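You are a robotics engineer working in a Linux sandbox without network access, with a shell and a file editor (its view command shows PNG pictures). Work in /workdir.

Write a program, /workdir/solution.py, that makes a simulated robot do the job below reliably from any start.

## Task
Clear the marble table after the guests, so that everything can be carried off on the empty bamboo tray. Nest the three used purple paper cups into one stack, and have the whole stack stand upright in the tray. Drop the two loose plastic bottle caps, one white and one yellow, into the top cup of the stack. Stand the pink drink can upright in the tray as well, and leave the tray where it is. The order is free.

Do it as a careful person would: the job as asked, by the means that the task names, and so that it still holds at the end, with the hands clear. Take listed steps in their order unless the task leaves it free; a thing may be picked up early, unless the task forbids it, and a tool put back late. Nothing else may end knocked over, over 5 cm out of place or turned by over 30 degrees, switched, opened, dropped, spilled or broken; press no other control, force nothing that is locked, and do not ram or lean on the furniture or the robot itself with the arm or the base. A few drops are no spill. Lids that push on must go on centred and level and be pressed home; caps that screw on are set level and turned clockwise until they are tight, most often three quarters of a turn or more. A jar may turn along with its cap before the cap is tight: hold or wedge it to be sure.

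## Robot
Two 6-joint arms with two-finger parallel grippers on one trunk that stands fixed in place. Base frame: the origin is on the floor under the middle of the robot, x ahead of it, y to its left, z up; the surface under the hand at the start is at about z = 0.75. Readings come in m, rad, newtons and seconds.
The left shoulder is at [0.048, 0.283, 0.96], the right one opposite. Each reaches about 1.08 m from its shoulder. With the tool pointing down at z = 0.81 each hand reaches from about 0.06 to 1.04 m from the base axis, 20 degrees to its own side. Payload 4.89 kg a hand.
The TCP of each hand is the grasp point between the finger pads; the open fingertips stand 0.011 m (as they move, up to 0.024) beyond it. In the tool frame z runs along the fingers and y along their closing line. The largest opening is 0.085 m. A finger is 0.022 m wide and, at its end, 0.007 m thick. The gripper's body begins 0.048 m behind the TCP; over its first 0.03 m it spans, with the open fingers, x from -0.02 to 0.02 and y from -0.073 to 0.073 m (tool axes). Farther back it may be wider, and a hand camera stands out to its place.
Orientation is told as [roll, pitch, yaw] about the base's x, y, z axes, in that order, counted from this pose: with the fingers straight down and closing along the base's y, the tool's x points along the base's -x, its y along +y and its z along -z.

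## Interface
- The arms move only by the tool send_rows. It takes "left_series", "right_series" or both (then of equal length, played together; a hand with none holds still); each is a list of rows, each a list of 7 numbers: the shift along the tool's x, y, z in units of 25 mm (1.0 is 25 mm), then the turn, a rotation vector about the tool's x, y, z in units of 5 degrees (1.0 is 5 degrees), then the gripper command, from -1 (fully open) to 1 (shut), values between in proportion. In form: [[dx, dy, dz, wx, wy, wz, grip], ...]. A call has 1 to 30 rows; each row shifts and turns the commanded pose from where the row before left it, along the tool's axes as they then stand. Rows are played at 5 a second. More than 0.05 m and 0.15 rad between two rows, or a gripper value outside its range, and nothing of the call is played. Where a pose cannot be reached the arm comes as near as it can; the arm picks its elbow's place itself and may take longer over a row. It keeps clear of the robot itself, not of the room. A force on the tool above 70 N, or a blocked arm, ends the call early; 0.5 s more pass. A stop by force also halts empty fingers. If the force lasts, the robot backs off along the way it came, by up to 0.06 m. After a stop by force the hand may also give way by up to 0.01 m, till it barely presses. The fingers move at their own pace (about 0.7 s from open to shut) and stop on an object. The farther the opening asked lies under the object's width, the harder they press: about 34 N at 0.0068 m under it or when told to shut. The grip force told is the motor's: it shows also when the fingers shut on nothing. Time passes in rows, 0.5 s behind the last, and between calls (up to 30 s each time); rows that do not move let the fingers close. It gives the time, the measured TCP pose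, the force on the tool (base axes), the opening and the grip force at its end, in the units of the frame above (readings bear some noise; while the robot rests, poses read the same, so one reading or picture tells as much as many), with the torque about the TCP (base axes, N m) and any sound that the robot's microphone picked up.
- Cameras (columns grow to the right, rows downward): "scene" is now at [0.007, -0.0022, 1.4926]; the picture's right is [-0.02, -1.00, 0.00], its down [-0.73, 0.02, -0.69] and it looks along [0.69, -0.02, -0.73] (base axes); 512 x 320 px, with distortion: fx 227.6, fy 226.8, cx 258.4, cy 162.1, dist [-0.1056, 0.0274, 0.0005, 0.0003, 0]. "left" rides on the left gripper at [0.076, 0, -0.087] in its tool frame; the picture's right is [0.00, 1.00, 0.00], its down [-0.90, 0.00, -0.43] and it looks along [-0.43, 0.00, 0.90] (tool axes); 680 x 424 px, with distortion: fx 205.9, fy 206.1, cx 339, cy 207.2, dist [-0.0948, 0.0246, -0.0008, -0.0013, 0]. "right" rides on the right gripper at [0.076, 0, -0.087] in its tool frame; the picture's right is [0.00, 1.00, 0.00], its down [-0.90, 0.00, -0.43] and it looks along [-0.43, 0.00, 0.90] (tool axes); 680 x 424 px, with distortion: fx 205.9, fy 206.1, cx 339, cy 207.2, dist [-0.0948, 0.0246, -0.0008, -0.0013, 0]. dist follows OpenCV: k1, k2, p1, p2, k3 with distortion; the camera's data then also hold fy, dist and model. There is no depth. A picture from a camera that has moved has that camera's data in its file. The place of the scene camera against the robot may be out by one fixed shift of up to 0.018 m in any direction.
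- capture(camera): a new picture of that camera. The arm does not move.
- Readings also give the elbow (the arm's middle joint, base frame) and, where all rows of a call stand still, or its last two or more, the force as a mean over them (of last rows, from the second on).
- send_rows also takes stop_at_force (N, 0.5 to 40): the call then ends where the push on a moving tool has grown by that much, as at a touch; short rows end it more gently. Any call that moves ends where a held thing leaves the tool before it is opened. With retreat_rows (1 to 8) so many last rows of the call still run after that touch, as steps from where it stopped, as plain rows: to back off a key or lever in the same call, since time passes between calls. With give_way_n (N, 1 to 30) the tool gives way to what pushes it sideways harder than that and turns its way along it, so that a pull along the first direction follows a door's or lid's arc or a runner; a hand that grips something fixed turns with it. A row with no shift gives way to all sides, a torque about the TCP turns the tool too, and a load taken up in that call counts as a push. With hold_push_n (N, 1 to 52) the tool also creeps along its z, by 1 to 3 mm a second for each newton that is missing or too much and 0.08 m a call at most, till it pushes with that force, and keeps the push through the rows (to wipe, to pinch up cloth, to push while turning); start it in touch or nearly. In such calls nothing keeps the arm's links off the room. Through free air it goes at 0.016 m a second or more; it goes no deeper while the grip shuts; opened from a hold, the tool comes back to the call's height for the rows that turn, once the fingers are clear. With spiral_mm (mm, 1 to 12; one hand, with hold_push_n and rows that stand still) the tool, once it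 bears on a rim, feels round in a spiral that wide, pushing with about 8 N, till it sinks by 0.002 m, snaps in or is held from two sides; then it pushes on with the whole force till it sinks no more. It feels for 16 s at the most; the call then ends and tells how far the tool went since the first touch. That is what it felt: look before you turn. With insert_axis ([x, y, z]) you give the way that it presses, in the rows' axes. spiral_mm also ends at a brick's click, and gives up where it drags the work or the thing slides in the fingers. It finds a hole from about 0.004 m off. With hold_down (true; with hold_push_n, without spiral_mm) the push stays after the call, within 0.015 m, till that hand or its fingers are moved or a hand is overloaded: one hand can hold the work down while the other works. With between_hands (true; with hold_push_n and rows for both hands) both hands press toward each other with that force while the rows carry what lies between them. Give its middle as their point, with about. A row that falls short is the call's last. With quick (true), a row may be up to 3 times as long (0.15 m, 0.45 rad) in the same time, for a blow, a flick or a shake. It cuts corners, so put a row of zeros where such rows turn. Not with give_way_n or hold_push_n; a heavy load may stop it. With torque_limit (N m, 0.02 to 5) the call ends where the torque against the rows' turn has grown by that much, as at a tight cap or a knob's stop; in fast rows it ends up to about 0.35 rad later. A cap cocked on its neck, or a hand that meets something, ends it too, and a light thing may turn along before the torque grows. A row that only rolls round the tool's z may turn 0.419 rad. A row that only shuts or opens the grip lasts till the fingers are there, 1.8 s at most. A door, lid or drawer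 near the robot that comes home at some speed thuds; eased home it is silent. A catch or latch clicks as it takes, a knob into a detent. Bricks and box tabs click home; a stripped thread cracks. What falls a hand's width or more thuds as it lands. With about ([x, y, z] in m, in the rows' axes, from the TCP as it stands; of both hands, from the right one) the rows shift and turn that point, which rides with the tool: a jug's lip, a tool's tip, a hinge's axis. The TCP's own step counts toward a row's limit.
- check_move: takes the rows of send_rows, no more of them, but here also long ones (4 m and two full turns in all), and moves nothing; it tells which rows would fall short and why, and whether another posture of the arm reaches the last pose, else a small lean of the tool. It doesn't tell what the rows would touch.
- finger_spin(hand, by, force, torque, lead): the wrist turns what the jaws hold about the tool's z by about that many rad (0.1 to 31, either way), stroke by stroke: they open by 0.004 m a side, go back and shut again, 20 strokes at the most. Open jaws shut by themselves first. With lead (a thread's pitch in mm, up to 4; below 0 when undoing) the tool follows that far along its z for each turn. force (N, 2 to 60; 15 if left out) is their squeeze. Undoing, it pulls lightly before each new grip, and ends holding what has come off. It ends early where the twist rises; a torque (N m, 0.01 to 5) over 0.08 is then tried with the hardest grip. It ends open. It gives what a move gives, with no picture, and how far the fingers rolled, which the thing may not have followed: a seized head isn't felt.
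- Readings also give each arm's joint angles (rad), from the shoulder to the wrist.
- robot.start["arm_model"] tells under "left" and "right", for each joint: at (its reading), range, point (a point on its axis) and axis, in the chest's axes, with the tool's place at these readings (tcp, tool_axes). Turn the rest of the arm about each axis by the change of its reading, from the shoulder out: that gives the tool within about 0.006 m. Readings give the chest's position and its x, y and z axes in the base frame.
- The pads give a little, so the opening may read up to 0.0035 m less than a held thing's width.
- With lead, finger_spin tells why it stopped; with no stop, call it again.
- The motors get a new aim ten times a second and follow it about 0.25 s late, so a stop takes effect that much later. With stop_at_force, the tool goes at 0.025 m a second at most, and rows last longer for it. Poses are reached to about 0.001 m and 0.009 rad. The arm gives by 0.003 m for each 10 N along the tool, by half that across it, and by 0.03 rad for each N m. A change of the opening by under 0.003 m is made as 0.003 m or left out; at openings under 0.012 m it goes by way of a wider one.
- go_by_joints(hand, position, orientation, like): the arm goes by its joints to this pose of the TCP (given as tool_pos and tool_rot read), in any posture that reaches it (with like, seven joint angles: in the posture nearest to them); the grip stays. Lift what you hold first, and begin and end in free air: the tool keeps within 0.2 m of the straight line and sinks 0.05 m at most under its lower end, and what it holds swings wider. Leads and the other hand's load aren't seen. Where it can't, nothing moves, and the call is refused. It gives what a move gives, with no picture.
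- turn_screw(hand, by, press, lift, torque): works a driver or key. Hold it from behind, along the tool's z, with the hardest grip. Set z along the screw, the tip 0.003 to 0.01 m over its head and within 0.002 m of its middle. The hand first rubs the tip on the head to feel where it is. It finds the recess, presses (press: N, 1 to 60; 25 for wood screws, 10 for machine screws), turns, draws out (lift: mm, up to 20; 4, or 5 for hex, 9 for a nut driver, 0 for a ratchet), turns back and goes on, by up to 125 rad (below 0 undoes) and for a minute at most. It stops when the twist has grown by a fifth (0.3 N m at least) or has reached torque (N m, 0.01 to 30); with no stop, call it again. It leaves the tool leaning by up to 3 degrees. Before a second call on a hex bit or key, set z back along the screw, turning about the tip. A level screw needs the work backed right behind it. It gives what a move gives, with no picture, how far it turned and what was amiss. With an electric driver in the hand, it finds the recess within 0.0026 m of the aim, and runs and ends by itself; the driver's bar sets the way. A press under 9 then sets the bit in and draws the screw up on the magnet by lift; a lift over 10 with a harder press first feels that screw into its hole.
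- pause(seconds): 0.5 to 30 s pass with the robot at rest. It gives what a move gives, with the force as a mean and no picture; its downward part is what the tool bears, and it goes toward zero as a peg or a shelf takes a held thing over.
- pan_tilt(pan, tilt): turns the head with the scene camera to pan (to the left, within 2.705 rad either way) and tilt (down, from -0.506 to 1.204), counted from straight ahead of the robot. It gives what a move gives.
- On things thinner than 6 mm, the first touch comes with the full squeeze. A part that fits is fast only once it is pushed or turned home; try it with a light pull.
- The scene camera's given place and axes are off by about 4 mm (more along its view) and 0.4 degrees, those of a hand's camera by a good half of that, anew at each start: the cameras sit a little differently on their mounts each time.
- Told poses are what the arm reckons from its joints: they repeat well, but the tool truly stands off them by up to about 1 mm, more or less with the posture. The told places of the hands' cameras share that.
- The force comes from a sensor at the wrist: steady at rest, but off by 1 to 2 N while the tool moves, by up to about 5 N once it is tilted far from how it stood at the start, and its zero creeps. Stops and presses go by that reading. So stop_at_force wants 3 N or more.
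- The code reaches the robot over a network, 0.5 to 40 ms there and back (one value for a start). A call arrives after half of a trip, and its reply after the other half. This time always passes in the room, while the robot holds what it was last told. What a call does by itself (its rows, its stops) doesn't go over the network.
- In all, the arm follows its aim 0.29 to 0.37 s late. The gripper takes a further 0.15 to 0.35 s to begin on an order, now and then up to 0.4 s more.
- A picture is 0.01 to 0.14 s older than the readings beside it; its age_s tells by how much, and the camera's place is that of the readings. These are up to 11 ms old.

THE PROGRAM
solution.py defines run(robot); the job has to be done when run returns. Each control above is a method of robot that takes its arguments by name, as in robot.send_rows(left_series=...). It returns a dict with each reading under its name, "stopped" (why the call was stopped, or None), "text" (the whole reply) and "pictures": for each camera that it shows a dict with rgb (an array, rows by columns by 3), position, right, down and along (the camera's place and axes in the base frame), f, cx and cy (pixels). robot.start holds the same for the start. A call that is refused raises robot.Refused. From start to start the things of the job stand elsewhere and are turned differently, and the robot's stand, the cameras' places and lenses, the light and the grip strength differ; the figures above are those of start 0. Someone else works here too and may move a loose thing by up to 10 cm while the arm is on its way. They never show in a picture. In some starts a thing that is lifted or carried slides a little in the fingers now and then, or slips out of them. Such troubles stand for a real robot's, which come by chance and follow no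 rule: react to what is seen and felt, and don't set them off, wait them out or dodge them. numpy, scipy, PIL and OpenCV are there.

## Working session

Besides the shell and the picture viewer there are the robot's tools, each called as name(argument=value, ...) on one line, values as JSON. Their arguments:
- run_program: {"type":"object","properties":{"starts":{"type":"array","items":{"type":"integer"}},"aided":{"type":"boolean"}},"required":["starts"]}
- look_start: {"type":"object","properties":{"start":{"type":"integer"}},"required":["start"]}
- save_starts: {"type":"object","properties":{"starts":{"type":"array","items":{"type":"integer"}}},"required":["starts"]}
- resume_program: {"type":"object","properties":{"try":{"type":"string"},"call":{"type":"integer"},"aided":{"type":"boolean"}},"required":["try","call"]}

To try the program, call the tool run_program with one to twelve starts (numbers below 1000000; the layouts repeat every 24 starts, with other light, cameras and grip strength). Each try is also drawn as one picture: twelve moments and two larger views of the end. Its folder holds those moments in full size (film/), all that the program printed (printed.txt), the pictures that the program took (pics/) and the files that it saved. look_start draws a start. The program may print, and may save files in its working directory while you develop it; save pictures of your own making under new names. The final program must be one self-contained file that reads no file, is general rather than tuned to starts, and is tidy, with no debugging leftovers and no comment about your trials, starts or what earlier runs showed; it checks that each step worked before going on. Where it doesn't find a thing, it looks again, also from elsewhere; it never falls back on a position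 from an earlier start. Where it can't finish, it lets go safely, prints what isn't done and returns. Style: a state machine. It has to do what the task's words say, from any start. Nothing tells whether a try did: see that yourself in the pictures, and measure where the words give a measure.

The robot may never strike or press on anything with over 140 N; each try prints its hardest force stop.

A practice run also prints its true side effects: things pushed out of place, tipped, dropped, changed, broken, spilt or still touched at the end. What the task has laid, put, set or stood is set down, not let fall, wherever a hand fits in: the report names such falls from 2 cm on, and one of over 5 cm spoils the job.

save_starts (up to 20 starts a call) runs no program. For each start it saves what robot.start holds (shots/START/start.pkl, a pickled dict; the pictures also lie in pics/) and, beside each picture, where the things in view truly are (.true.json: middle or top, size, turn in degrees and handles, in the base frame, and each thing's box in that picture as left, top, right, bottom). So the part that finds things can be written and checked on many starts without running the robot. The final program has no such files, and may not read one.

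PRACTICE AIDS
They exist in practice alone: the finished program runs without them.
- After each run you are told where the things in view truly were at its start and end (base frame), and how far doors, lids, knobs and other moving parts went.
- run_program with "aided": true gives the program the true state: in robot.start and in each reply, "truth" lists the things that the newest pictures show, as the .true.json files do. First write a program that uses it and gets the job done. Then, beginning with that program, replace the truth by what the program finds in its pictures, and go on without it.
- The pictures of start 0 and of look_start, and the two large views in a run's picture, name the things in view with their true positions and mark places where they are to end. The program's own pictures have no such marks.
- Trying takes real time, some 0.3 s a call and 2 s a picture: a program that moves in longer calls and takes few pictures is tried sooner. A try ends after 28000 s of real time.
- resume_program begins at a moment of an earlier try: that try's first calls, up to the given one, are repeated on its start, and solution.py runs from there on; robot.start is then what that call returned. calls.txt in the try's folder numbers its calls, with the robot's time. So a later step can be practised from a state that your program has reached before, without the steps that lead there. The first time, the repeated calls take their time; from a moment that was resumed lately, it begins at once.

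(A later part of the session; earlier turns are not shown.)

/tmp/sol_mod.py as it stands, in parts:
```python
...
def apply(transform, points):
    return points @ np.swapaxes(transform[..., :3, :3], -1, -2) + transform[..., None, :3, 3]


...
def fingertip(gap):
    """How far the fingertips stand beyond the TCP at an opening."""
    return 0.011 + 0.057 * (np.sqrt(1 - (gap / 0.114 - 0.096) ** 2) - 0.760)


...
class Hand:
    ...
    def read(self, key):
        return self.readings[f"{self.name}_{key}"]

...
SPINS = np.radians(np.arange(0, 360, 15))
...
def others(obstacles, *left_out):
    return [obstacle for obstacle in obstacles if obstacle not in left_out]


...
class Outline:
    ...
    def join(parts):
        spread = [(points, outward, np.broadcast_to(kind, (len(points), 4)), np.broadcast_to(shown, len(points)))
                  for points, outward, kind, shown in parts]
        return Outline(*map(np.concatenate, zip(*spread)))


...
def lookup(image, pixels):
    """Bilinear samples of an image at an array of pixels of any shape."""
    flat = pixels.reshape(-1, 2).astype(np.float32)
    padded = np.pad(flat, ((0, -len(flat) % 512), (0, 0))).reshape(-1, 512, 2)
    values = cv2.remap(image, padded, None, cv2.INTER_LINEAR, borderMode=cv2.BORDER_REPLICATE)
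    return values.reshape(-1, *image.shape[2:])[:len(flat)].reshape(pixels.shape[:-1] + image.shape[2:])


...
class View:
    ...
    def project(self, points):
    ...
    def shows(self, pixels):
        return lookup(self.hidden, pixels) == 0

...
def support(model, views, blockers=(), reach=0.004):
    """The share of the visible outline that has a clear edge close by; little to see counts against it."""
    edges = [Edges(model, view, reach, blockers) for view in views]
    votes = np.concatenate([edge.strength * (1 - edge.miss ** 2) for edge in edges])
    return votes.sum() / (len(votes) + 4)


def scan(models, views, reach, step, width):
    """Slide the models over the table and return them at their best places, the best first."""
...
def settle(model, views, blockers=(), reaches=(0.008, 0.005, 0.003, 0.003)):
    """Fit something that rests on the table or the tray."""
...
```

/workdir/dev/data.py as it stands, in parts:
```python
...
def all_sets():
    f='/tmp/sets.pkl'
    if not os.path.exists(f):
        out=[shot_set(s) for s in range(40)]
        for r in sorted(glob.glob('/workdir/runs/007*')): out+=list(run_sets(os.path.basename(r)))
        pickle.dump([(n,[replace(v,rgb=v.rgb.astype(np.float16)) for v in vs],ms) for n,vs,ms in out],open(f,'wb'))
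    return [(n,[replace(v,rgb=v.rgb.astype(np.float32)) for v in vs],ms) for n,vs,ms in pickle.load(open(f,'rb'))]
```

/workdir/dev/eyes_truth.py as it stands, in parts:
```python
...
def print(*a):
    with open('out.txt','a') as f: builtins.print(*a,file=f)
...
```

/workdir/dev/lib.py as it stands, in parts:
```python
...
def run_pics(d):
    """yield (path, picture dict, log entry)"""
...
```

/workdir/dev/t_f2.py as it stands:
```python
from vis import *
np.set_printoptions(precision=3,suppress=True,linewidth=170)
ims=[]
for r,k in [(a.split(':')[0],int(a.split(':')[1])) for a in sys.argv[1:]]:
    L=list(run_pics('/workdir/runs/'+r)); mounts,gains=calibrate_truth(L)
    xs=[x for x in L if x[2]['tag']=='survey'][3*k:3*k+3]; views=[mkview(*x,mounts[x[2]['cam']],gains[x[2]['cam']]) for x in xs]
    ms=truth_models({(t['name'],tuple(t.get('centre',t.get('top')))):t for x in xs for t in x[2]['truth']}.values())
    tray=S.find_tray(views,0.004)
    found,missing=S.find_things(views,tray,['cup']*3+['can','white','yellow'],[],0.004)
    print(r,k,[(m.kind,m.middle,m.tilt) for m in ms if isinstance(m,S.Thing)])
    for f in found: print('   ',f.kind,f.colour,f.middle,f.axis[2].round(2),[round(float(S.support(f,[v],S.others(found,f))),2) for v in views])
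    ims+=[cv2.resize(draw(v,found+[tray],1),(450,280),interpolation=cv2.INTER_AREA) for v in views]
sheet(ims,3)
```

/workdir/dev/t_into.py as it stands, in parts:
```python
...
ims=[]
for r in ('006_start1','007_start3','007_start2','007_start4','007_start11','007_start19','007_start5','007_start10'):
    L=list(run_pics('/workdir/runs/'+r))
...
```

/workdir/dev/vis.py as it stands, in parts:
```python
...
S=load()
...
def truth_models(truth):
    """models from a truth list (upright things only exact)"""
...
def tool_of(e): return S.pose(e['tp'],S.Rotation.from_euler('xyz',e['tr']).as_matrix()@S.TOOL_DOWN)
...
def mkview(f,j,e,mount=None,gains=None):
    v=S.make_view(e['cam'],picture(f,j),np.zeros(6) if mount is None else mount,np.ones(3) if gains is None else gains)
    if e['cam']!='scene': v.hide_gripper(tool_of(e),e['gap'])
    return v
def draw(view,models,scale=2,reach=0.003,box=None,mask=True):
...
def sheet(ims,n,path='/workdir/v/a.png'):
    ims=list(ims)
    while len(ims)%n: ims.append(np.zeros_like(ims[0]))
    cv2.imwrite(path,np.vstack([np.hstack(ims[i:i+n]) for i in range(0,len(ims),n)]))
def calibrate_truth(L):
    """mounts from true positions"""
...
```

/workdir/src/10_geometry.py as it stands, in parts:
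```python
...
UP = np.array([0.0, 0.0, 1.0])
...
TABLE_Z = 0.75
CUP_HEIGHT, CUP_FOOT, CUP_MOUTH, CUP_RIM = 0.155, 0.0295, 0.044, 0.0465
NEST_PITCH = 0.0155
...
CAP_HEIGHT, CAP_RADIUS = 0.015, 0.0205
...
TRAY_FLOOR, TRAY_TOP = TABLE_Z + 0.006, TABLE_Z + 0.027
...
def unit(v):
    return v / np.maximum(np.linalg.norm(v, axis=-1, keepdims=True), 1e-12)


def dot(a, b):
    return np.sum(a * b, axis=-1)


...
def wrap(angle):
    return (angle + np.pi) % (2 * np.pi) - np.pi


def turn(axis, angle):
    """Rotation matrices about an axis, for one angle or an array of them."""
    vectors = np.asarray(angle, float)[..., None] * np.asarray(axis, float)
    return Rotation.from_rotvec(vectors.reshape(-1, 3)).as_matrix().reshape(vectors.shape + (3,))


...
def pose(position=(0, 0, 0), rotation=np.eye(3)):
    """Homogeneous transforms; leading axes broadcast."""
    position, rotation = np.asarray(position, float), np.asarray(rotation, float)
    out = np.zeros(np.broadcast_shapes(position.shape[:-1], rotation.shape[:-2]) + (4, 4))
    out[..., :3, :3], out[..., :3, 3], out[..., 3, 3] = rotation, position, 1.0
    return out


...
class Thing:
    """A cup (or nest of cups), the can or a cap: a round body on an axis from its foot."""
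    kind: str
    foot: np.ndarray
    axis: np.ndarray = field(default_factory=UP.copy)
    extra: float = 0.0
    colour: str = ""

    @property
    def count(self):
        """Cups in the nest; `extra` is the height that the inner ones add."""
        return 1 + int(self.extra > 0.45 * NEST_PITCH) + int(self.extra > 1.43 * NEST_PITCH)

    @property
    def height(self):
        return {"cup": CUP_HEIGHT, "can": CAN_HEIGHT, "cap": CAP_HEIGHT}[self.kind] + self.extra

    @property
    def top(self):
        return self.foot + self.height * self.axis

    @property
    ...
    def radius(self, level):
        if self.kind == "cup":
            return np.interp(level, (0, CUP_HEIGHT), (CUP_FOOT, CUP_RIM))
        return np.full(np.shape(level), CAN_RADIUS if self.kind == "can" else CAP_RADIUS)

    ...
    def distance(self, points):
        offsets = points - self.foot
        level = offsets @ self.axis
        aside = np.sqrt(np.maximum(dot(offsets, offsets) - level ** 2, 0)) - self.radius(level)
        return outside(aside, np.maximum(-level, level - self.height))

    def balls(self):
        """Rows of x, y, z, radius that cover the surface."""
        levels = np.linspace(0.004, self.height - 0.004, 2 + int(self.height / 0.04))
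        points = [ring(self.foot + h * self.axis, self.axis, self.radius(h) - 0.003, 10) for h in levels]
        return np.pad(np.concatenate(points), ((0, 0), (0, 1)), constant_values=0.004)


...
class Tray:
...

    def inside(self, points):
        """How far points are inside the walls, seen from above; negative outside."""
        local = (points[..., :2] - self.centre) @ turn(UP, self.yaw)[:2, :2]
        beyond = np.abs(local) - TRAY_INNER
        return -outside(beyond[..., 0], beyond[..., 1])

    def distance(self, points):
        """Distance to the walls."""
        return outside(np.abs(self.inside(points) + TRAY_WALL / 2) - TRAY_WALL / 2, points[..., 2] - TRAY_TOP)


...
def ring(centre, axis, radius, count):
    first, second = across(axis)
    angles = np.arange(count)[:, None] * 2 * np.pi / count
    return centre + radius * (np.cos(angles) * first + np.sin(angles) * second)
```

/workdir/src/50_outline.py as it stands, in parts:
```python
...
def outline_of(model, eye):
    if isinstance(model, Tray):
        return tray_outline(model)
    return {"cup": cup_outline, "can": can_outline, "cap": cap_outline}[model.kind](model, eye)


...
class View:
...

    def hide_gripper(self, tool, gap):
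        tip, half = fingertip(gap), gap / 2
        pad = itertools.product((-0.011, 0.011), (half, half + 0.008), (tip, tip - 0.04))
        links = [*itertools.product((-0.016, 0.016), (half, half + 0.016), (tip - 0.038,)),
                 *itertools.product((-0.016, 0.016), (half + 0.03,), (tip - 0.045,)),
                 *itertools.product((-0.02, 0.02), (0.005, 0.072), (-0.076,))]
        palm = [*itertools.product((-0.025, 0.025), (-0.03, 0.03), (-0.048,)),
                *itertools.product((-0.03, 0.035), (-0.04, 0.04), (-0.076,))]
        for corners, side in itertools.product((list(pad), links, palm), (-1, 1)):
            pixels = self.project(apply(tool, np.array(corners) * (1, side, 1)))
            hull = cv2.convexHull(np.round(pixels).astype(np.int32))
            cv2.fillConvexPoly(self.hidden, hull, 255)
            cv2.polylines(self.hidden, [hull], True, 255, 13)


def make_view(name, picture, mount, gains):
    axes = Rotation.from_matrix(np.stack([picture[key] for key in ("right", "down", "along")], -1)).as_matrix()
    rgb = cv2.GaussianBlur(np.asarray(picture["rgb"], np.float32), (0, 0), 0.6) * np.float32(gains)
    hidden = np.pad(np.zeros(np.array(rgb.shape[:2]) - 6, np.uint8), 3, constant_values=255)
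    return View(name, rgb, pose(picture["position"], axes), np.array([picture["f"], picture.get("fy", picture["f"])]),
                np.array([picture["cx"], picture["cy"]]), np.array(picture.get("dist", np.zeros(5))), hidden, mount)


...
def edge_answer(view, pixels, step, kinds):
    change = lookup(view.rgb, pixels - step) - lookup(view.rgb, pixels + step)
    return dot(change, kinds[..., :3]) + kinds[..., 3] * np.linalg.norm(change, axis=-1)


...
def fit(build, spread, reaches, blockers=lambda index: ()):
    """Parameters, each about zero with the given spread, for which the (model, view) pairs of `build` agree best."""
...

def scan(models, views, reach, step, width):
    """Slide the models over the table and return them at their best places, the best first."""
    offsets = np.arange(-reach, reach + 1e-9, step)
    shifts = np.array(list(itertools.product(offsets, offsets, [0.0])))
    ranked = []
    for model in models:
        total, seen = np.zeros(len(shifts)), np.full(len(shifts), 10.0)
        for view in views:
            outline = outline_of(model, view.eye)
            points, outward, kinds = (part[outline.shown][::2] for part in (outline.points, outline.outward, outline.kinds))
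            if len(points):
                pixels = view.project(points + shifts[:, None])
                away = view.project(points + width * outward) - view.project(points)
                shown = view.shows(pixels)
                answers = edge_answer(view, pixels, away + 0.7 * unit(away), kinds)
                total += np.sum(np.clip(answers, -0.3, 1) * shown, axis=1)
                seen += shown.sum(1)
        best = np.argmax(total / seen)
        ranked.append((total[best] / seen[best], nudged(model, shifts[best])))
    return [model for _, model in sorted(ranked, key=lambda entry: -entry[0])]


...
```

View /workdir/v/a.png

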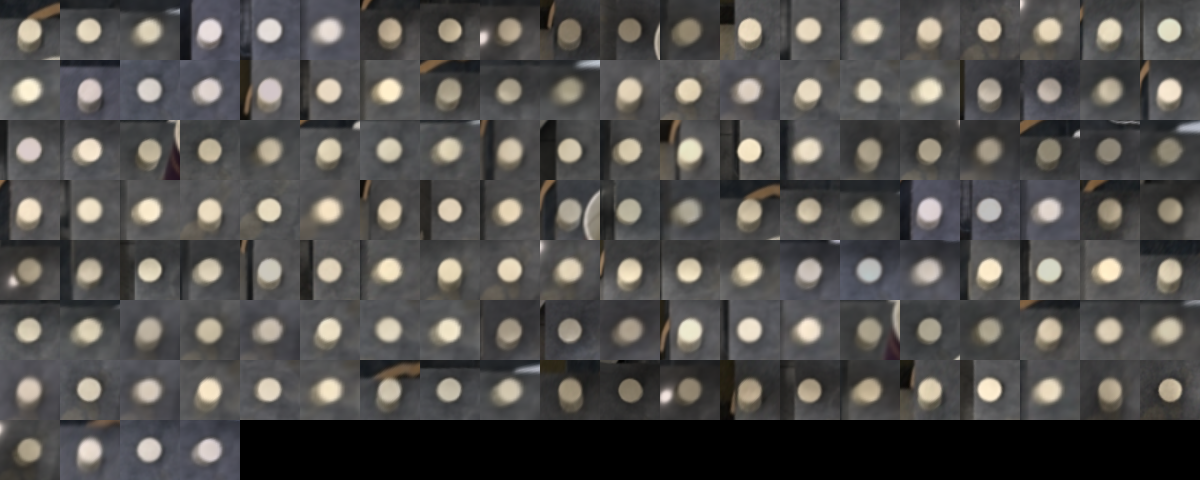

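```bash
cd /workdir && cat > src/55_finding.py <<'E'


# --------------------------------------------------------------------------- finding things

TABLE_GRID = np.moveaxis(np.mgrid[0.25:1.25:0.01, -0.6:0.75:0.01, TABLE_Z:1][..., 0], 0, -1)
CAP_COLOURS = ("white", "yellow")
SURE = 0.45

# Colours as log(red / green), log(blue / green) and a tolerance.
TINTS = {"cup": (0.38, 0.40, 0.16), "can": (0.40, 0.08, 0.11), "tray": (0.20, -0.68, 0.18),
         "white": (0.05, -0.12, 0.18), "yellow": (0.20, -1.55, 0.45)}


@dataclass
class World:
    things: list
    tray: Tray

    def all(self, kind):
        return [thing for thing in self.things if thing.kind == kind]

    @property
    def obstacles(self):
        return [*self.things, self.tray]


def tinted(logs, sort):
    red, blue, tolerance = TINTS[sort]
    off = logs[..., [0, 2]] - logs[..., 1:2] - (red, blue)
    return np.exp(-dot(off, off) / (2 * tolerance ** 2))


def cap_likeness(view, centres, colour, surround=0.031):
    """How clearly the view shows a plain disc of a cap's size and colour round each centre, from 0 to 1."""
    pixels = view.project(centres[..., None, :] + np.r_[ring(0, UP, 0.009, 4), ring(0, UP, surround, 8)])
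    logs = np.log(lookup(view.rgb, pixels) + 3)
    marks = logs @ ((0, 0, 1) if colour == "white" else (0, 1, -1))
    contrast = marks[..., :4].min(-1) - np.sort(marks[..., 4:], -1)[..., 5]
    return np.clip(contrast / 0.3 - 0.5, 0, 1) * tinted(logs[..., :4, :].mean(-2), colour) * view.shows(pixels[..., 0, :])


def likely_places(views, sort, count):
    """The places on the table where most views show the colour of a sort of thing."""
    votes = np.zeros(TABLE_GRID.shape[:2])
    if sort in CAP_COLOURS:
        votes += sum(cap_likeness(view, TABLE_GRID + CAP_HEIGHT * UP, sort) for view in views)
        least = 1.1 if sort == "white" else 0.6
    else:
        for view, level in itertools.product(views, (0.005, 0.025) if sort == "tray" else (0.02, 0.05, 0.09)):
            pixels = view.project(TABLE_GRID + level * UP)
            votes += tinted(np.log(lookup(view.rgb, pixels) + 3), sort) * view.shows(pixels)
        votes, least = cv2.GaussianBlur(votes, (0, 0), 5.0 if sort == "tray" else 1.7), 0.3
    peaks = (votes == cv2.dilate(votes, np.ones((7, 7)))) & (votes > least)
    return TABLE_GRID[peaks][np.argsort(-votes[peaks])[:count]]


def resting(thing, tray):
    """The thing at the height of what it rests on."""
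    floor = TRAY_FLOOR if tray.inside(thing.middle) > 0 else TABLE_Z
    height = 0 if thing.upright else thing.radius(0) * np.hypot(*thing.axis[:2])
    return replace(thing, foot=np.r_[thing.foot[:2], floor + height])


def postures(sort, place, lying):
    """The ways in which a sort of thing may stand or lie at a place."""
    if sort in CAP_COLOURS:
        return [Thing("cap", place, colour=sort)]
    things = [Thing(sort, place, extra=extra) for extra in NEST_PITCH * np.arange(3 if sort == "cup" else 1)]
    if not lying:
        return things
    axis = unit(np.array([CUP_HEIGHT, 0, things[0].radius(CUP_HEIGHT) - things[0].radius(0)]))
    return [replace(thing, foot=place - 0.055 * heading, axis=heading)
            for thing in things for heading in turn(UP, SPINS) @ axis]


def overlap(a, b):
    """Whether two things would take up the same room."""
    return min(a.distance(b.balls()[:, :3]).min(), b.distance(a.balls()[:, :3]).min(), a.distance(b.middle)) < -0.004


def find_tray(views, slack):
    trays = []
    for place in likely_places(views, "tray", 2):
        turned = [Tray(place[:2], yaw) for yaw in np.radians(np.arange(0, 180, 7.5))]
        trays += [settle(tray, views, reaches=(0.015, 0.008, 0.004, 0.004))
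                  for tray in scan(turned, views, 0.06, 0.01, 0.008)[:2]]
    return max(trays, key=lambda tray: support(tray, views, (), slack), default=None)


def guesses_for(sort, lying, views, tray, known, found):
    """Fitted things at the likely places and where such things were seen last."""
    places = list(likely_places(views, sort, 6 if sort == "cup" else 4))
    places += [thing.middle for thing in known if thing.kind == sort
               and all(np.linalg.norm((thing.middle - place)[:2]) > 0.02 for place in places)]
    reach, step, width = (0.01, 0.005, 0.003) if sort in CAP_COLOURS else (0.045, 0.0075, 0.005) if lying else (0.03, 0.005, 0.003)
    guesses = []
    for place in places:
        if all(thing.distance(place + 0.03 * UP) > 0 for thing in found):
            models = scan([resting(model, tray) for model in postures(sort, place, lying)], views, reach, step, width)
            guesses += [settle(resting(model, tray), views, found) for model in models[:2 + lying]]
    return guesses


def find_things(views, tray, wanted, known, slack):
    """The things of the wanted sorts that the views clearly show, and the sorts that are still missing."""
    found, missing = [], list(wanted)
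    for lying in (False, True):
        sorts = sorted(set(missing) - set(CAP_COLOURS if lying else ()))
        guesses = [guess for sort in sorts for guess in guesses_for(sort, lying, views, tray, known, found)]
        while True:
            guesses = [guess for guess in guesses if guess.sort in missing and not any(overlap(guess, thing) for thing in found)]
            supports = [support(guess, views, found, slack) for guess in guesses]
            if max(supports, default=0) < SURE:
                break
            best = guesses[np.argmax(supports)]
            found.append(best)
            for _ in range(min(best.count, missing.count(best.sort))):
                missing.remove(best.sort)
    return [settle(thing, views, others(found, thing), (0.004, 0.003)) for thing in found], missing
E
python - <<'E'
s=open('/workdir/src/10_geometry.py').read()
s=s.replace('''    @property
    def count(self):''','''    @property
    def sort(self):
        return self.colour or self.kind

    @property
    def count(self):''')
open('/workdir/src/10_geometry.py','w').write(s)
E
cat > dev/t_find.py <<'E'
from data import *
import time
from multiprocessing import Pool
np.set_printoptions(precision=1,suppress=True,linewidth=170)
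def compare(found,tray,ms):
    out=[]; worst=0; n=0
    for m in ms:
        if isinstance(m,S.Tray):
            e=np.linalg.norm(m.centre-tray.centre)*1000; out.append('tray %.0f %.1fd'%(e,np.degrees(S.wrap(2*(m.yaw-tray.yaw))/2))); worst=max(worst,e); continue
        if m.kind=='cap' and m.foot[2]>0.757 or m.foot[2]<0.6: continue
        n+=1
        c=[f for f in found if f.kind==m.kind]
        b=min(c,key=lambda f:np.linalg.norm(f.middle-m.middle),default=None)
        if b is None: out.append(m.kind+' MISSING'); worst=99; continue
        e=np.linalg.norm((b.middle-m.middle)[:2])*1000; worst=max(worst,e,99*(b.count!=m.count))
        out.append('%s%s %.1f(%.2f)'%(m.kind,'x%d:%.0f'%(b.count,1000*(b.extra-m.extra)) if m.count>1 or b.count>1 else '',e,b.sup))
    return ('BAD ' if worst>5 or n!=len(found) else '')+' '.join(out)
SETS=all_sets()
def one(i):
    name,views,ms=SETS[i]
    t0=time.process_time()
    tray=S.find_tray(views,0.004)
    found,missing=S.find_things(views,tray,['cup']*3+['can','white','yellow'],[],0.004)
    for f in found: f.sup=S.support(f,views,S.others(found,f))
    return '%s %.1fs %s %s n=%d'%(name,time.process_time()-t0,compare(found,tray,ms),missing,len(found)),[(f.sort,f.sup) for f in found]
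if __name__=='__main__':
    sup={}
    with Pool(2) as p:
        for t,ss in p.map(one,range(len(SETS))):
            if 'BAD' in t: print(t)
            for k,v in ss: sup.setdefault(k,[]).append(v)
    print(len(SETS),{k:(len(v),np.sort(v)[:4].round(2).tolist()) for k,v in sup.items()})
E
cd dev; time OMP_NUM_THREADS=1 python t_find.py
```

```text
start10:6 0.7s BAD cupx3:0 1.3(0.81) tray 3 -0.8d can 0.7(0.82) ['white'] n=3
start10:7 0.7s BAD cupx3:0 2.6(0.80) tray 57 88.8d can 0.9(0.81) ['white'] n=3
start11:6 0.6s BAD cupx3:-0 1.6(0.80) tray 57 88.9d can 0.9(0.82) ['white', 'yellow'] n=2
start19:3 0.8s BAD cupx3:1 0.5(0.84) tray 1 -1.0d cap 1.2(0.92) can 0.3(0.81) [] n=4
start19:4 0.7s BAD cupx3:0 0.7(0.82) tray 1 -0.9d can 0.4(0.80) ['yellow'] n=3
start19:5 0.7s BAD cupx3:0 0.9(0.82) tray 1 -0.3d can 0.2(0.86) [] n=4
start19:6 0.7s BAD cupx3:1 1.7(0.84) can MISSING tray 3 -0.6d ['can', 'white'] n=2
93 {'white': (68, [0.59, 0.6, 0.61, 0.93]), 'yellow': (76, [0.48, 0.52, 0.55, 0.57]), 'cup': (200, [0.7, 0.71, 0.73, 0.75]), 'can': (92, [0.72, 0.74, 0.75, 0.75])}
real	0m51.624s
user	1m36.285s
sys	0m2.280s
```

```bash
cd /workdir && python - <<'E'
s=open('/workdir/src/55_finding.py').read()
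a=s.index('def find_tray'); b=s.index('def guesses_for')
s=s[:a]+'''def find_tray(views, known, slack):
    """The tray where it was seen last if it is still there, else wherever it is; None if it is not seen."""
    blockers = known.things if known else ()
    trays = [settle(known.tray, views, blockers)] if known else []
    if not trays or support(trays[0], views, blockers, slack) < 0.7:
        for place in likely_places(views, "tray", 2):
            turned = scan([Tray(place[:2], yaw) for yaw in SPINS / 2], views, 0.08, 0.01, 0.008)
            trays += [settle(tray, views, blockers, (0.015, 0.008, 0.004, 0.004)) for tray in turned[:4]]
    supports = [support(tray, views, blockers, slack) for tray in trays]
    return trays[np.argmax(supports)] if max(supports, default=0) > SURE else None


'''+s[b:]
s=s.replace('''            supports = [support(guess, views, found, slack) for guess in guesses]
''','''            supports = [support(guess, views, found, slack) - 0.25 * (guess.kind == "cap") for guess in guesses]
''')
open('/workdir/src/55_finding.py','w').write(s)
E
cd dev; sed -i 's/S.find_tray(views,0.004)/S.find_tray(views,None,0.004)/' t_find.py t_f2.py;  OMP_NUM_THREADS=1 python t_find.py; python t_f2.py 007_start19:6 007_start11:6
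```

```text
start19:6 0.8s BAD cupx3:1 1.7(0.84) can MISSING tray 2 -0.8d ['can', 'white', 'yellow'] n=1
93 {'cup': (200, [0.7, 0.71, 0.73, 0.75]), 'can': (92, [0.72, 0.74, 0.75, 0.75]), 'white': (65, [0.93, 0.93, 0.94, 0.94]), 'yellow': (72, [0.91, 0.91, 0.91, 0.92])}
007_start19 6 [('cup', array([ 1.02 , -0.075,  0.847]), 0), ('can', array([1.037, 0.017, 0.813]), 0)]
    cup  [ 1.019 -0.076  0.848] 1.0 [0.78, 0.8, 0.8]
007_start11 6 [('cup', array([0.958, 0.313, 0.851]), 0), ('can', array([1.003, 0.231, 0.813]), 0)]
    can  [1.002 0.231 0.814] 1.0 [0.77, 0.0, 0.82]
    cup  [0.957 0.312 0.85 ] 1.0 [0.83, 0.5, 0.74]
```

View /workdir/v/a.png

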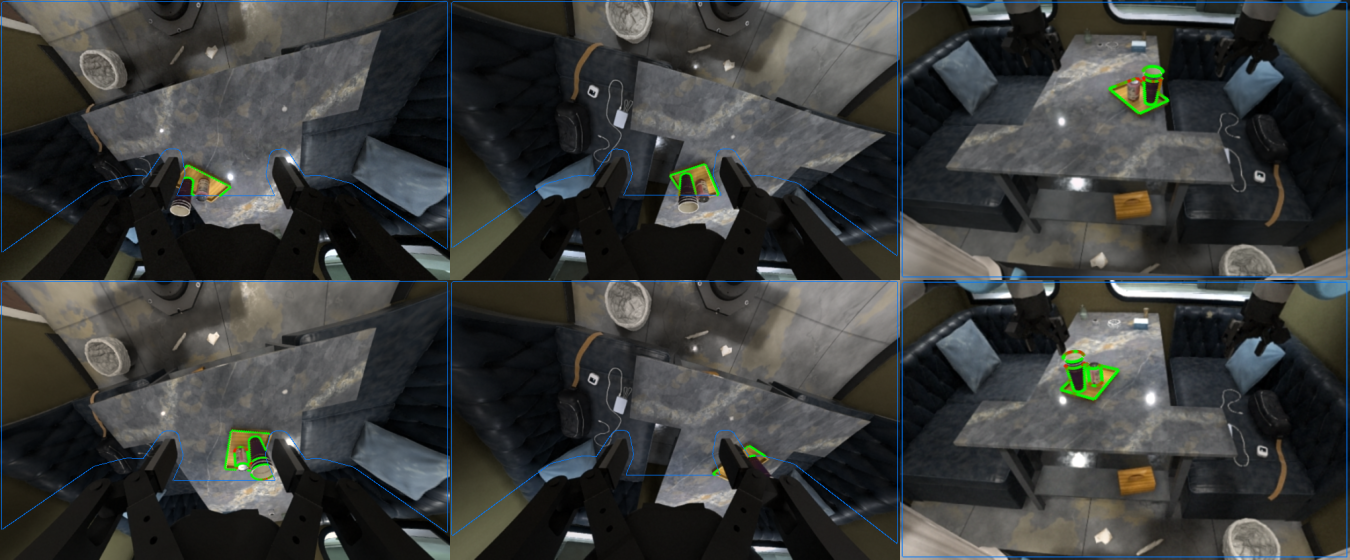

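```bash
cd /workdir && python - <<'E'
s=open('/workdir/src/50_outline.py').read()
a=s.index('    def hide_gripper'); b=s.index('def make_view')
s=s[:a]+'''    def hide_gripper(self, tool, gap):
        tip, half = fingertip(gap), gap / 2
        pad = [*itertools.product((-0.011, 0.011), (half, half + 0.007), (tip, tip - 0.04))]
        links = [*itertools.product((-0.014, 0.014), (half, half + 0.016), (tip - 0.043,)),
                 *itertools.product((-0.016, 0.016), (half + 0.024,), (tip - 0.062,)),
                 *itertools.product((-0.018, 0.018), (0.008, 0.066), (-0.072,))]
        palm = [*itertools.product((-0.02, 0.02), (-0.02, 0.02), (-0.055,)),
                *itertools.product((-0.03, 0.03), (-0.04, 0.04), (-0.076,))]
        for corners, side in itertools.product((pad, links, palm), (-1, 1)):
            pixels = self.project(apply(tool, np.array(corners) * (1, side, 1)))
            hull = cv2.convexHull(np.round(pixels).astype(np.int32))
            cv2.fillConvexPoly(self.hidden, hull, 255)
            cv2.polylines(self.hidden, [hull], True, 255, 11)

    def hide_balls(self, balls):
        depths = (balls[:, :3] - self.eye) @ self.camera[:3, 2]
        for pixel, radius, depth in zip(self.project(balls[:, :3]), balls[:, 3], depths):
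            if depth > 0.15:
                cv2.circle(self.hidden, np.round(pixel).astype(int).tolist(), int(self.focal[0] * radius / depth) + 2, 255, -1)


'''+s[b:]
open('/workdir/src/50_outline.py','w').write(s)
E
cd dev; cat > t_mask.py <<'E'
from vis import *
L=list(run_pics('/workdir/runs/007_start3')); mounts,gains=calibrate_truth(L)
D={os.path.basename(x[0])[:3]:x for x in L}; ims=[]
for n in ('157','026','034','094','102','171'):
    x=D[n]; c=x[2]['cam']; v=mkview(*x,mounts[c],gains[c]); v.rgb=255*(v.rgb/255)**0.5
    ims.append(cv2.resize(draw(v,[],1),(450,280),interpolation=cv2.INTER_AREA))
sheet(ims,3)
E
python t_mask.py
```

```text
(no output)
```

View /workdir/v/a.png

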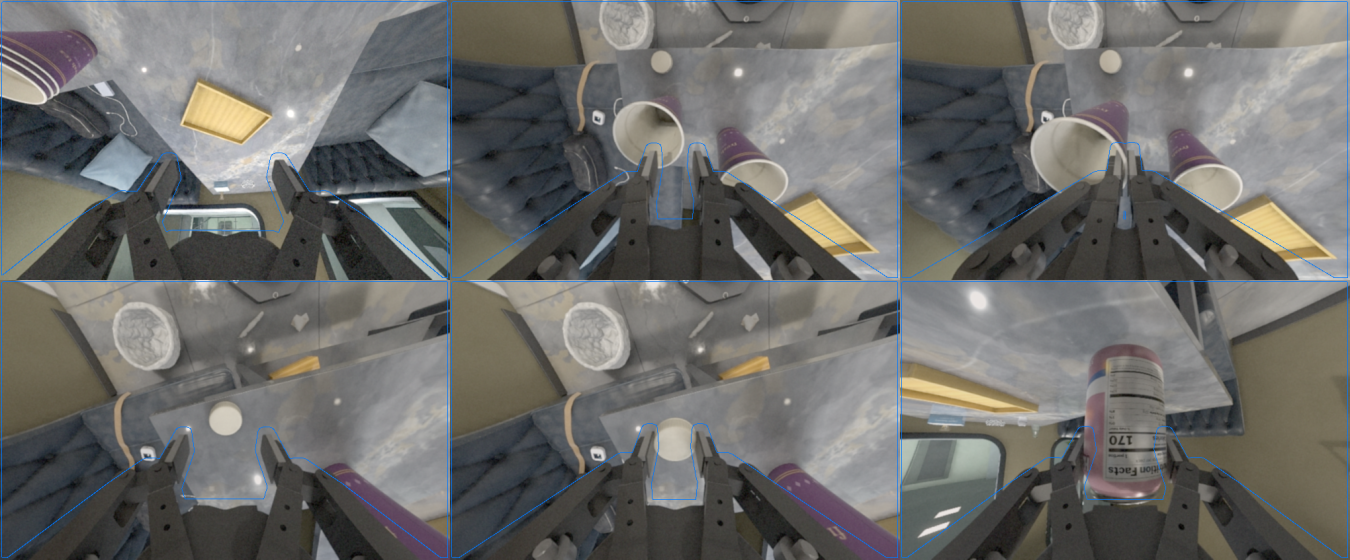

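```bash
cd /workdir && python - <<'E'
s=open('/workdir/src/50_outline.py').read()
a=s.index('def scan(')
s=s[:a]+'''def lattice(reach, step, first=(1, 0, 0), second=(0, 1, 0)):
    """Shifts that fill a square, level unless two other directions are given."""
    offsets = np.arange(-reach, reach + 1e-9, step)
    return np.array(list(itertools.product(offsets, offsets))) @ np.array([first, second])


def scan(models, views, shifts, width):
    """Try the models at all shifts and return each at its best one, the best first."""
    ranked = []
    for model in models:
        total, seen = np.zeros(len(shifts)), np.full(len(shifts), 10.0)
        for view in views:
            outline = outline_of(model, view.eye)
            points, outward, kinds = (part[outline.shown][::2] for part in (outline.points, outline.outward, outline.kinds))
            if len(points):
                pixels = view.project(points + shifts[:, None])
                away = view.project(points + width * outward) - view.project(points)
                shown = view.shows(pixels)
                answers = edge_answer(view, pixels, away + 0.7 * unit(away), kinds)
                total += np.sum(np.clip(answers, -0.3, 1) * shown, axis=1)
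                seen += shown.sum(1)
        best = np.argmax(total / seen)
        ranked.append((total[best] / seen[best], model.moved(pose(shifts[best]))))
    return [model for _, model in sorted(ranked, key=lambda entry: -entry[0])]


def nudge(values, frame):
    """The transform that shifts and turns by six values, given in a frame."""
    return frame @ pose(values[:3], Rotation.from_rotvec(values[3:]).as_matrix()) @ np.linalg.inv(frame)


def nudged(model, x, y, spin=0.0):
    """The model shifted over the table and turned about the vertical through its middle."""
    return model.moved(nudge((x, y, 0, 0, 0, spin), pose(model.middle)))


def settle(model, views, blockers=(), reaches=(0.008, 0.005, 0.003, 0.003)):
    """Fit something that rests on the table or the tray."""
    nested = getattr(model, "count", 1) > 1

    def candidate(values):
        moved = nudged(model, *values[:3])
        return replace(moved, extra=model.extra + values[3]) if nested else moved

    spread = (0.02, 0.02, 0.2, 0.003)[:3 + nested]
    return candidate(fit(lambda values: list(itertools.product([candidate(values)], views)), spread, reaches,
                         lambda index: blockers))


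def settle_held(thing, views, tool):
    """Fit something between the pads, where it can slide and swing only in their plane."""
    def refined(model, reaches):
        values = fit(lambda values: list(itertools.product([model.moved(nudge(values, tool))], views)),
                     (0.005, 0.0015, 0.005, 0.03, 0.06, 0.03), reaches)
        return model.moved(nudge(values, tool))

    swung = [thing.moved(nudge((0, 0, 0, 0, angle, 0), tool)) for angle in np.arange(-0.6, 0.61, 0.075)]
    slid = scan(swung, views, lattice(0.028, 0.002, tool[:3, 0], tool[:3, 2]), 0.0015)
    guesses = [refined(model, (0.004, 0.003, 0.002, 0.002)) for model in [thing] + slid[:3]]
    supports = np.array([support(guess, views, reach=0.002) for guess in guesses]) + (0.04, 0, 0, 0)
    return guesses[np.argmax(supports)], supports.max()
'''
open('/workdir/src/50_outline.py','w').write(s)
s=open('/workdir/src/10_geometry.py').read()
s=s.replace('''    def inside(self, points):''','''    @property
    def middle(self):
        return np.r_[self.centre, TRAY_FLOOR]

    def moved(self, transform):
        frame = transform @ self.frame
        return Tray(frame[:2, 3], np.arctan2(frame[1, 0], frame[0, 0]))

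    def inside(self, points):''')
open('/workdir/src/10_geometry.py','w').write(s)
s=open('/workdir/src/55_finding.py').read()
s=s.replace("views, 0.08, 0.01, 0.008)","views, lattice(0.08, 0.01), 0.008)").replace("views, reach, step, width)","views, lattice(reach, step), width)")
open('/workdir/src/55_finding.py','w').write(s)
E
cd dev; cat > t_held.py <<'E'
from vis import *
import time
np.set_printoptions(precision=1,suppress=True,linewidth=170)
R={}; ims=[]
for r in sorted(glob.glob('/workdir/runs/007*')):
    L=list(run_pics(r)); mounts,gains=calibrate_truth(L); prev=None; rel=None
    for x in L:
        tag=x[2]['tag']; c=x[2]['cam']
        if not tag.startswith(('held','refind')): continue
        kind=tag.split('_')[1]; tool=tool_of(x[2])
        ms=[m for m in truth_models(x[2]['truth']) if getattr(m,'kind','')==kind]
        if not ms: continue
        m=min(ms,key=lambda m:np.linalg.norm(m.middle-tool[:3,3]))
        if tag.startswith('refind'): base=m; rel=None; continue
        if rel is None: rel=base.moved(S.pose((0,0,0.025))).moved(np.linalg.inv(tool))
        exp=rel.moved(tool); v=mkview(*x,mounts[c],gains[c]); t0=time.process_time()
        got,sup=S.settle_held(exp,[v],tool); dt=time.process_time()-t0
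        # true centre of the (lowest) held one
        cs=[t for t in x[2]['truth'] if 'centre' in t and t['name']=={'cup':'used paper cup','cap':'lid','can':'drink can'}[kind]]
        mid=lambda th: th.foot+(th.height-th.extra)/2*th.axis
        t=min(cs,key=lambda t:np.linalg.norm(t['centre']-mid(exp)))
        err=(mid(got)-t['centre'])*1000; tilt=np.degrees(np.arccos(got.axis[2])); slide=(t['centre']-mid(exp))*1000
        key=kind+str(exp.count); R.setdefault(key,[]).append((np.linalg.norm(err),abs(tilt-t['tilt']),sup,dt))
        if np.linalg.norm(err)>5 or abs(tilt-t['tilt'])>4 or np.linalg.norm(slide)>6: 
            print(r[-8:],os.path.basename(x[0]),key,'err',err,'tilt %.1f true %d'%(tilt,t['tilt']),'slide',slide,'sup %.2f'%sup)
            if np.linalg.norm(err)>5 or abs(tilt-t['tilt'])>4: ims.append(cv2.resize(draw(v,[got],1),(340,212),interpolation=cv2.INTER_AREA))
np.set_printoptions(precision=2)
for k,a in R.items(): print(k,len(a),np.percentile(np.array(a),[0,50,90,100],axis=0).T.tolist().__class__ and np.percentile(np.array(a),[0,50,90,100],axis=0).T.ravel())
if ims: sheet(ims[:16],4)
E
OMP_NUM_THREADS=1 python t_held.py
```

```text
_start10 121_right.png cap1 err [-0.7  0.2 -1.3] tilt 29.7 true 0 slide [-1.1 -0.2  0.2] sup 0.76
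_start10 123_right.png cap1 err [-1.1 -0.1 -1.1] tilt 29.7 true 0 slide [-0.9  0.   0.4] sup 0.74
_start11 106_right.png cap1 err [ -0.1  -0.1 -27.1] tilt 17.3 true 0 slide [0.  1.2 0.8] sup 0.55
7_start2 105_left.png cap1 err [-1.5  8.1  6.8] tilt 9.3 true 0 slide [0.5 0.4 0.2] sup 0.67
7_start2 169_right.png can1 err [ 2.   5.1 -0.1] tilt 2.0 true 0 slide [0.  0.  0.5] sup 0.62
7_start2 171_right.png can1 err [ 1.7  5.3 -0. ] tilt 2.0 true 0 slide [ 0.2 -0.   0.4] sup 0.61
7_start3 045_right.png cup1 err [-1.3  0.7  0. ] tilt 1.3 true 0 slide [0.9 0.8 7.2] sup 0.61
7_start4 099_right.png cap1 err [-0.4  0.8 -1.5] tilt 34.1 true 1 slide [ 0.  -1.   0.5] sup 0.79
7_start4 101_right.png cap1 err [-0.7  0.7 -1.6] tilt 34.1 true 1 slide [ 0.2 -0.8  0.2] sup 0.77
7_start4 103_right.png cap1 err [ 0.1  0.6 -2.1] tilt 34.1 true 1 slide [-0.3 -0.7  1. ] sup 0.79
7_start4 106_right.png cap1 err [ -6.9   0.3 -25.8] tilt 33.9 true 1 slide [0.2 0.  0.6] sup 0.46
7_start5 123_left.png cap1 err [-0.1 -0.5 -3.3] tilt 29.9 true 0 slide [0.2 0.2 1. ] sup 0.79
7_start7 031_right.png cup1 err [  1.7  16.  -10.2] tilt 3.5 true 10 slide [  4.  -12.  -19.5] sup 0.49
7_start7 033_right.png cup1 err [  1.6  14.8 -10.6] tilt 3.4 true 10 slide [  3.8 -10.8 -18.9] sup 0.47
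7_start7 035_right.png cup1 err [ 6.1 14.5 -9.7] tilt 3.7 true 10 slide [  0.4 -12.1 -19.8] sup 0.48
7_start7 038_right.png cup1 err [25.6  7.1 51.2] tilt 29.2 true 9 slide [  1.  -11.8 -19.6] sup 0.54
7_start7 040_right.png cup1 err [ 2.4  6.5 -3.9] tilt 0.9 true 5 slide [ -0.1  -4.1 -16.4] sup 0.57
cup1 89 [ 0.36  1.24  2.27 57.67  0.03  0.39  1.08 20.19  0.47  0.81  0.87  0.92  0.14  0.15  0.18  0.18]
cap1 70 [ 0.29  1.39  2.2  27.06  0.08  0.48 18.52 33.11  0.46  0.82  0.85  0.86  0.05  0.06  0.06  0.06]
can1 30 [0.4  1.76 2.74 5.58 0.13 0.74 2.35 3.17 0.61 0.72 0.78 0.82 0.08 0.09 0.1  0.1 ]
cup3 30 [0.62 1.59 2.1  2.46 0.1  0.43 0.75 0.95 0.59 0.65 0.76 0.78 0.13 0.14 0.16 0.17]
```

```bash
cd /workdir/dev && cat > t_h2.py <<'E'
from vis import *
ims=[]
for r,ns in (('007_start7',('031','035','038','040')),('007_start11',('106',)),('007_start4',('099','106')),('007_start2',('105','169'))):
    L=list(run_pics('/workdir/runs/'+r)); D={os.path.basename(x[0])[:3]:x for x in L}
    for n in ns:
        im=cv2.imread(D[n][0])[40:380,110:570]; cv2.putText(im,r+n,(3,12),0,0.4,(0,255,255)); ims.append(im)
        print(r,n,D[n][2]['gap'],D[n][2]['tr'])
sheet(ims,3)
E
python t_h2.py
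```

```text
007_start7 031 0.0053 [0.136, -0.002, 0.264]
007_start7 035 0.0053 [0.142, 0.0, 0.002]
007_start7 038 0.0053 [0.142, 0.0, 0.002]
007_start7 040 0.0056 [0.142, 0.0, 0.002]
007_start11 106 0.0405 [0.004, 0.0, 0.0]
007_start4 099 0.0403 [0.0, -0.002, 0.003]
007_start4 106 0.0403 [0.0, -0.002, 0.003]
007_start2 105 0.04 [-0.002, -0.002, -1.307]
007_start2 169 0.0657 [0.0, -0.611, 1.047]
```

View /workdir/v/a.png

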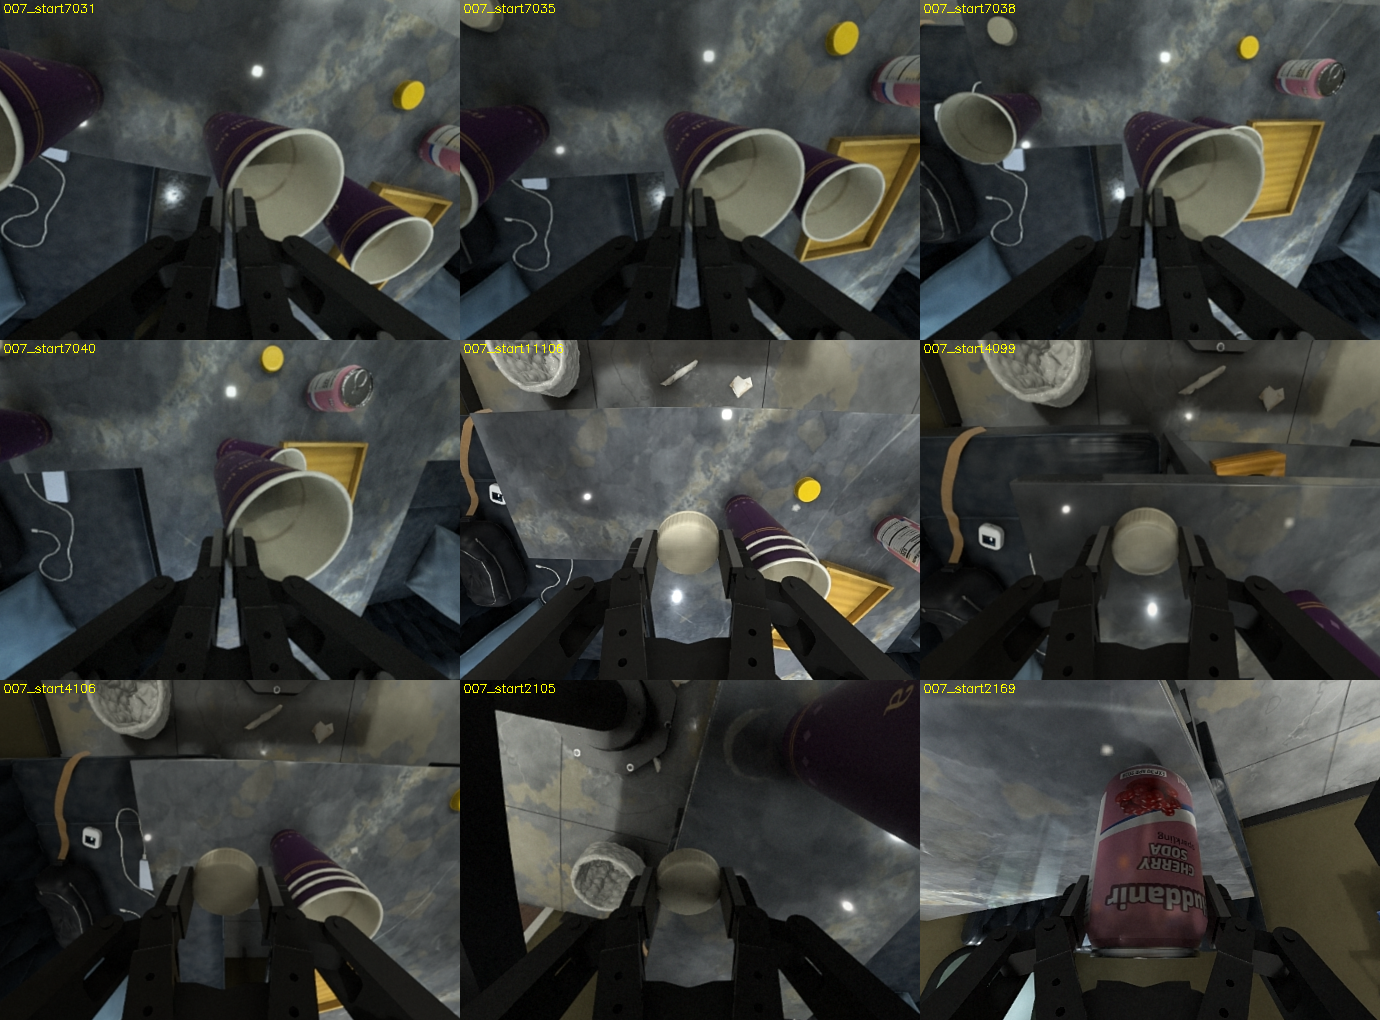

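```bash
cd /workdir && python - <<'E'
s=open('/workdir/src/50_outline.py').read()
a=s.index('def settle_held(')
s=s[:a]+'''def loosen(thing, views, frame, spread, blockers=(), reaches=(0.008, 0.005, 0.003, 0.002, 0.002)):
    """Fit a thing that may have shifted and tilted in any way; the spread holds along the frame's axes."""
    values = fit(lambda values: list(itertools.product([thing.moved(nudge(values, frame))], views)), spread, reaches,
                 lambda index: blockers)
    return thing.moved(nudge(values, frame))


def settle_held(thing, view, tool):
    """Fit a thing that may have slid or swung between the pads; returns it with its support."""
    rolls = (-0.2, 0, 0.2) if thing.count == 1 and thing.kind == "cup" else (0,)
    swung = [thing.moved(nudge((0, 0, 0, roll, pitch, 0), tool @ pose((0, 0, 0.018))))
             for roll in rolls for pitch in np.arange(-0.6, 0.61, 0.12)]
    slid = scan(swung, [view], lattice(0.027, 0.003, tool[:3, 0], tool[:3, 2]), 0.0025)
    spread = (0.005, 0.0015, 0.005, 0.03 + 0.3 * max(rolls), 0.06, 0.03)
    guesses = [loosen(model, [view], tool, spread, reaches=(0.005, 0.004, 0.003, 0.002, 0.002)) for model in [thing] + slid[:3]]
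    supports = np.array([support(guess, [view], reach=0.002) for guess in guesses]) + (0.04, 0, 0, 0)
    return guesses[np.argmax(supports)], supports.max()
'''
open('/workdir/src/50_outline.py','w').write(s)
E
cd dev; sed -i 's/S.settle_held(exp,\[v\],tool)/S.settle_held(exp,v,tool)/; s/if not ms: continue/if not ms or kind=="cap": continue/' t_held.py; OMP_NUM_THREADS=1 python t_held.py
```

```text
7_start2 169_right.png can1 err [ 2.1  5.2 -0. ] tilt 2.0 true 0 slide [0.  0.  0.5] sup 0.62
7_start2 171_right.png can1 err [1.6 5.2 0. ] tilt 2.1 true 0 slide [ 0.2 -0.   0.4] sup 0.61
7_start3 045_right.png cup1 err [-0.4  2.1  0.3] tilt 0.5 true 0 slide [0.9 0.8 7.2] sup 0.60
7_start7 031_right.png cup1 err [ 1.2  2.5 -1.6] tilt 10.3 true 10 slide [  4.  -12.  -19.5] sup 0.76
7_start7 033_right.png cup1 err [ 1.   1.1 -1.7] tilt 10.3 true 10 slide [  3.8 -10.8 -18.9] sup 0.75
7_start7 035_right.png cup1 err [ 1.7  1.8 -1.1] tilt 9.8 true 10 slide [  0.4 -12.1 -19.8] sup 0.75
7_start7 038_right.png cup1 err [ 1.   0.6 -0.2] tilt 10.2 true 9 slide [  1.  -11.8 -19.6] sup 0.63
7_start7 040_right.png cup1 err [ 0.5  1.6 -0.6] tilt 3.2 true 5 slide [ -0.1  -4.1 -16.4] sup 0.58
cup1 89 [0.36 1.23 2.18 3.26 0.02 0.43 0.79 1.81 0.54 0.81 0.87 0.92 0.18 0.19 0.2  0.21]
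can1 30 [0.45 1.76 2.84 5.59 0.16 0.7  1.15 2.12 0.61 0.71 0.78 0.82 0.08 0.08 0.09 0.09]
cup3 30 [0.52 1.59 2.08 2.47 0.16 0.43 0.68 0.76 0.59 0.65 0.76 0.78 0.14 0.14 0.15 0.15]
```

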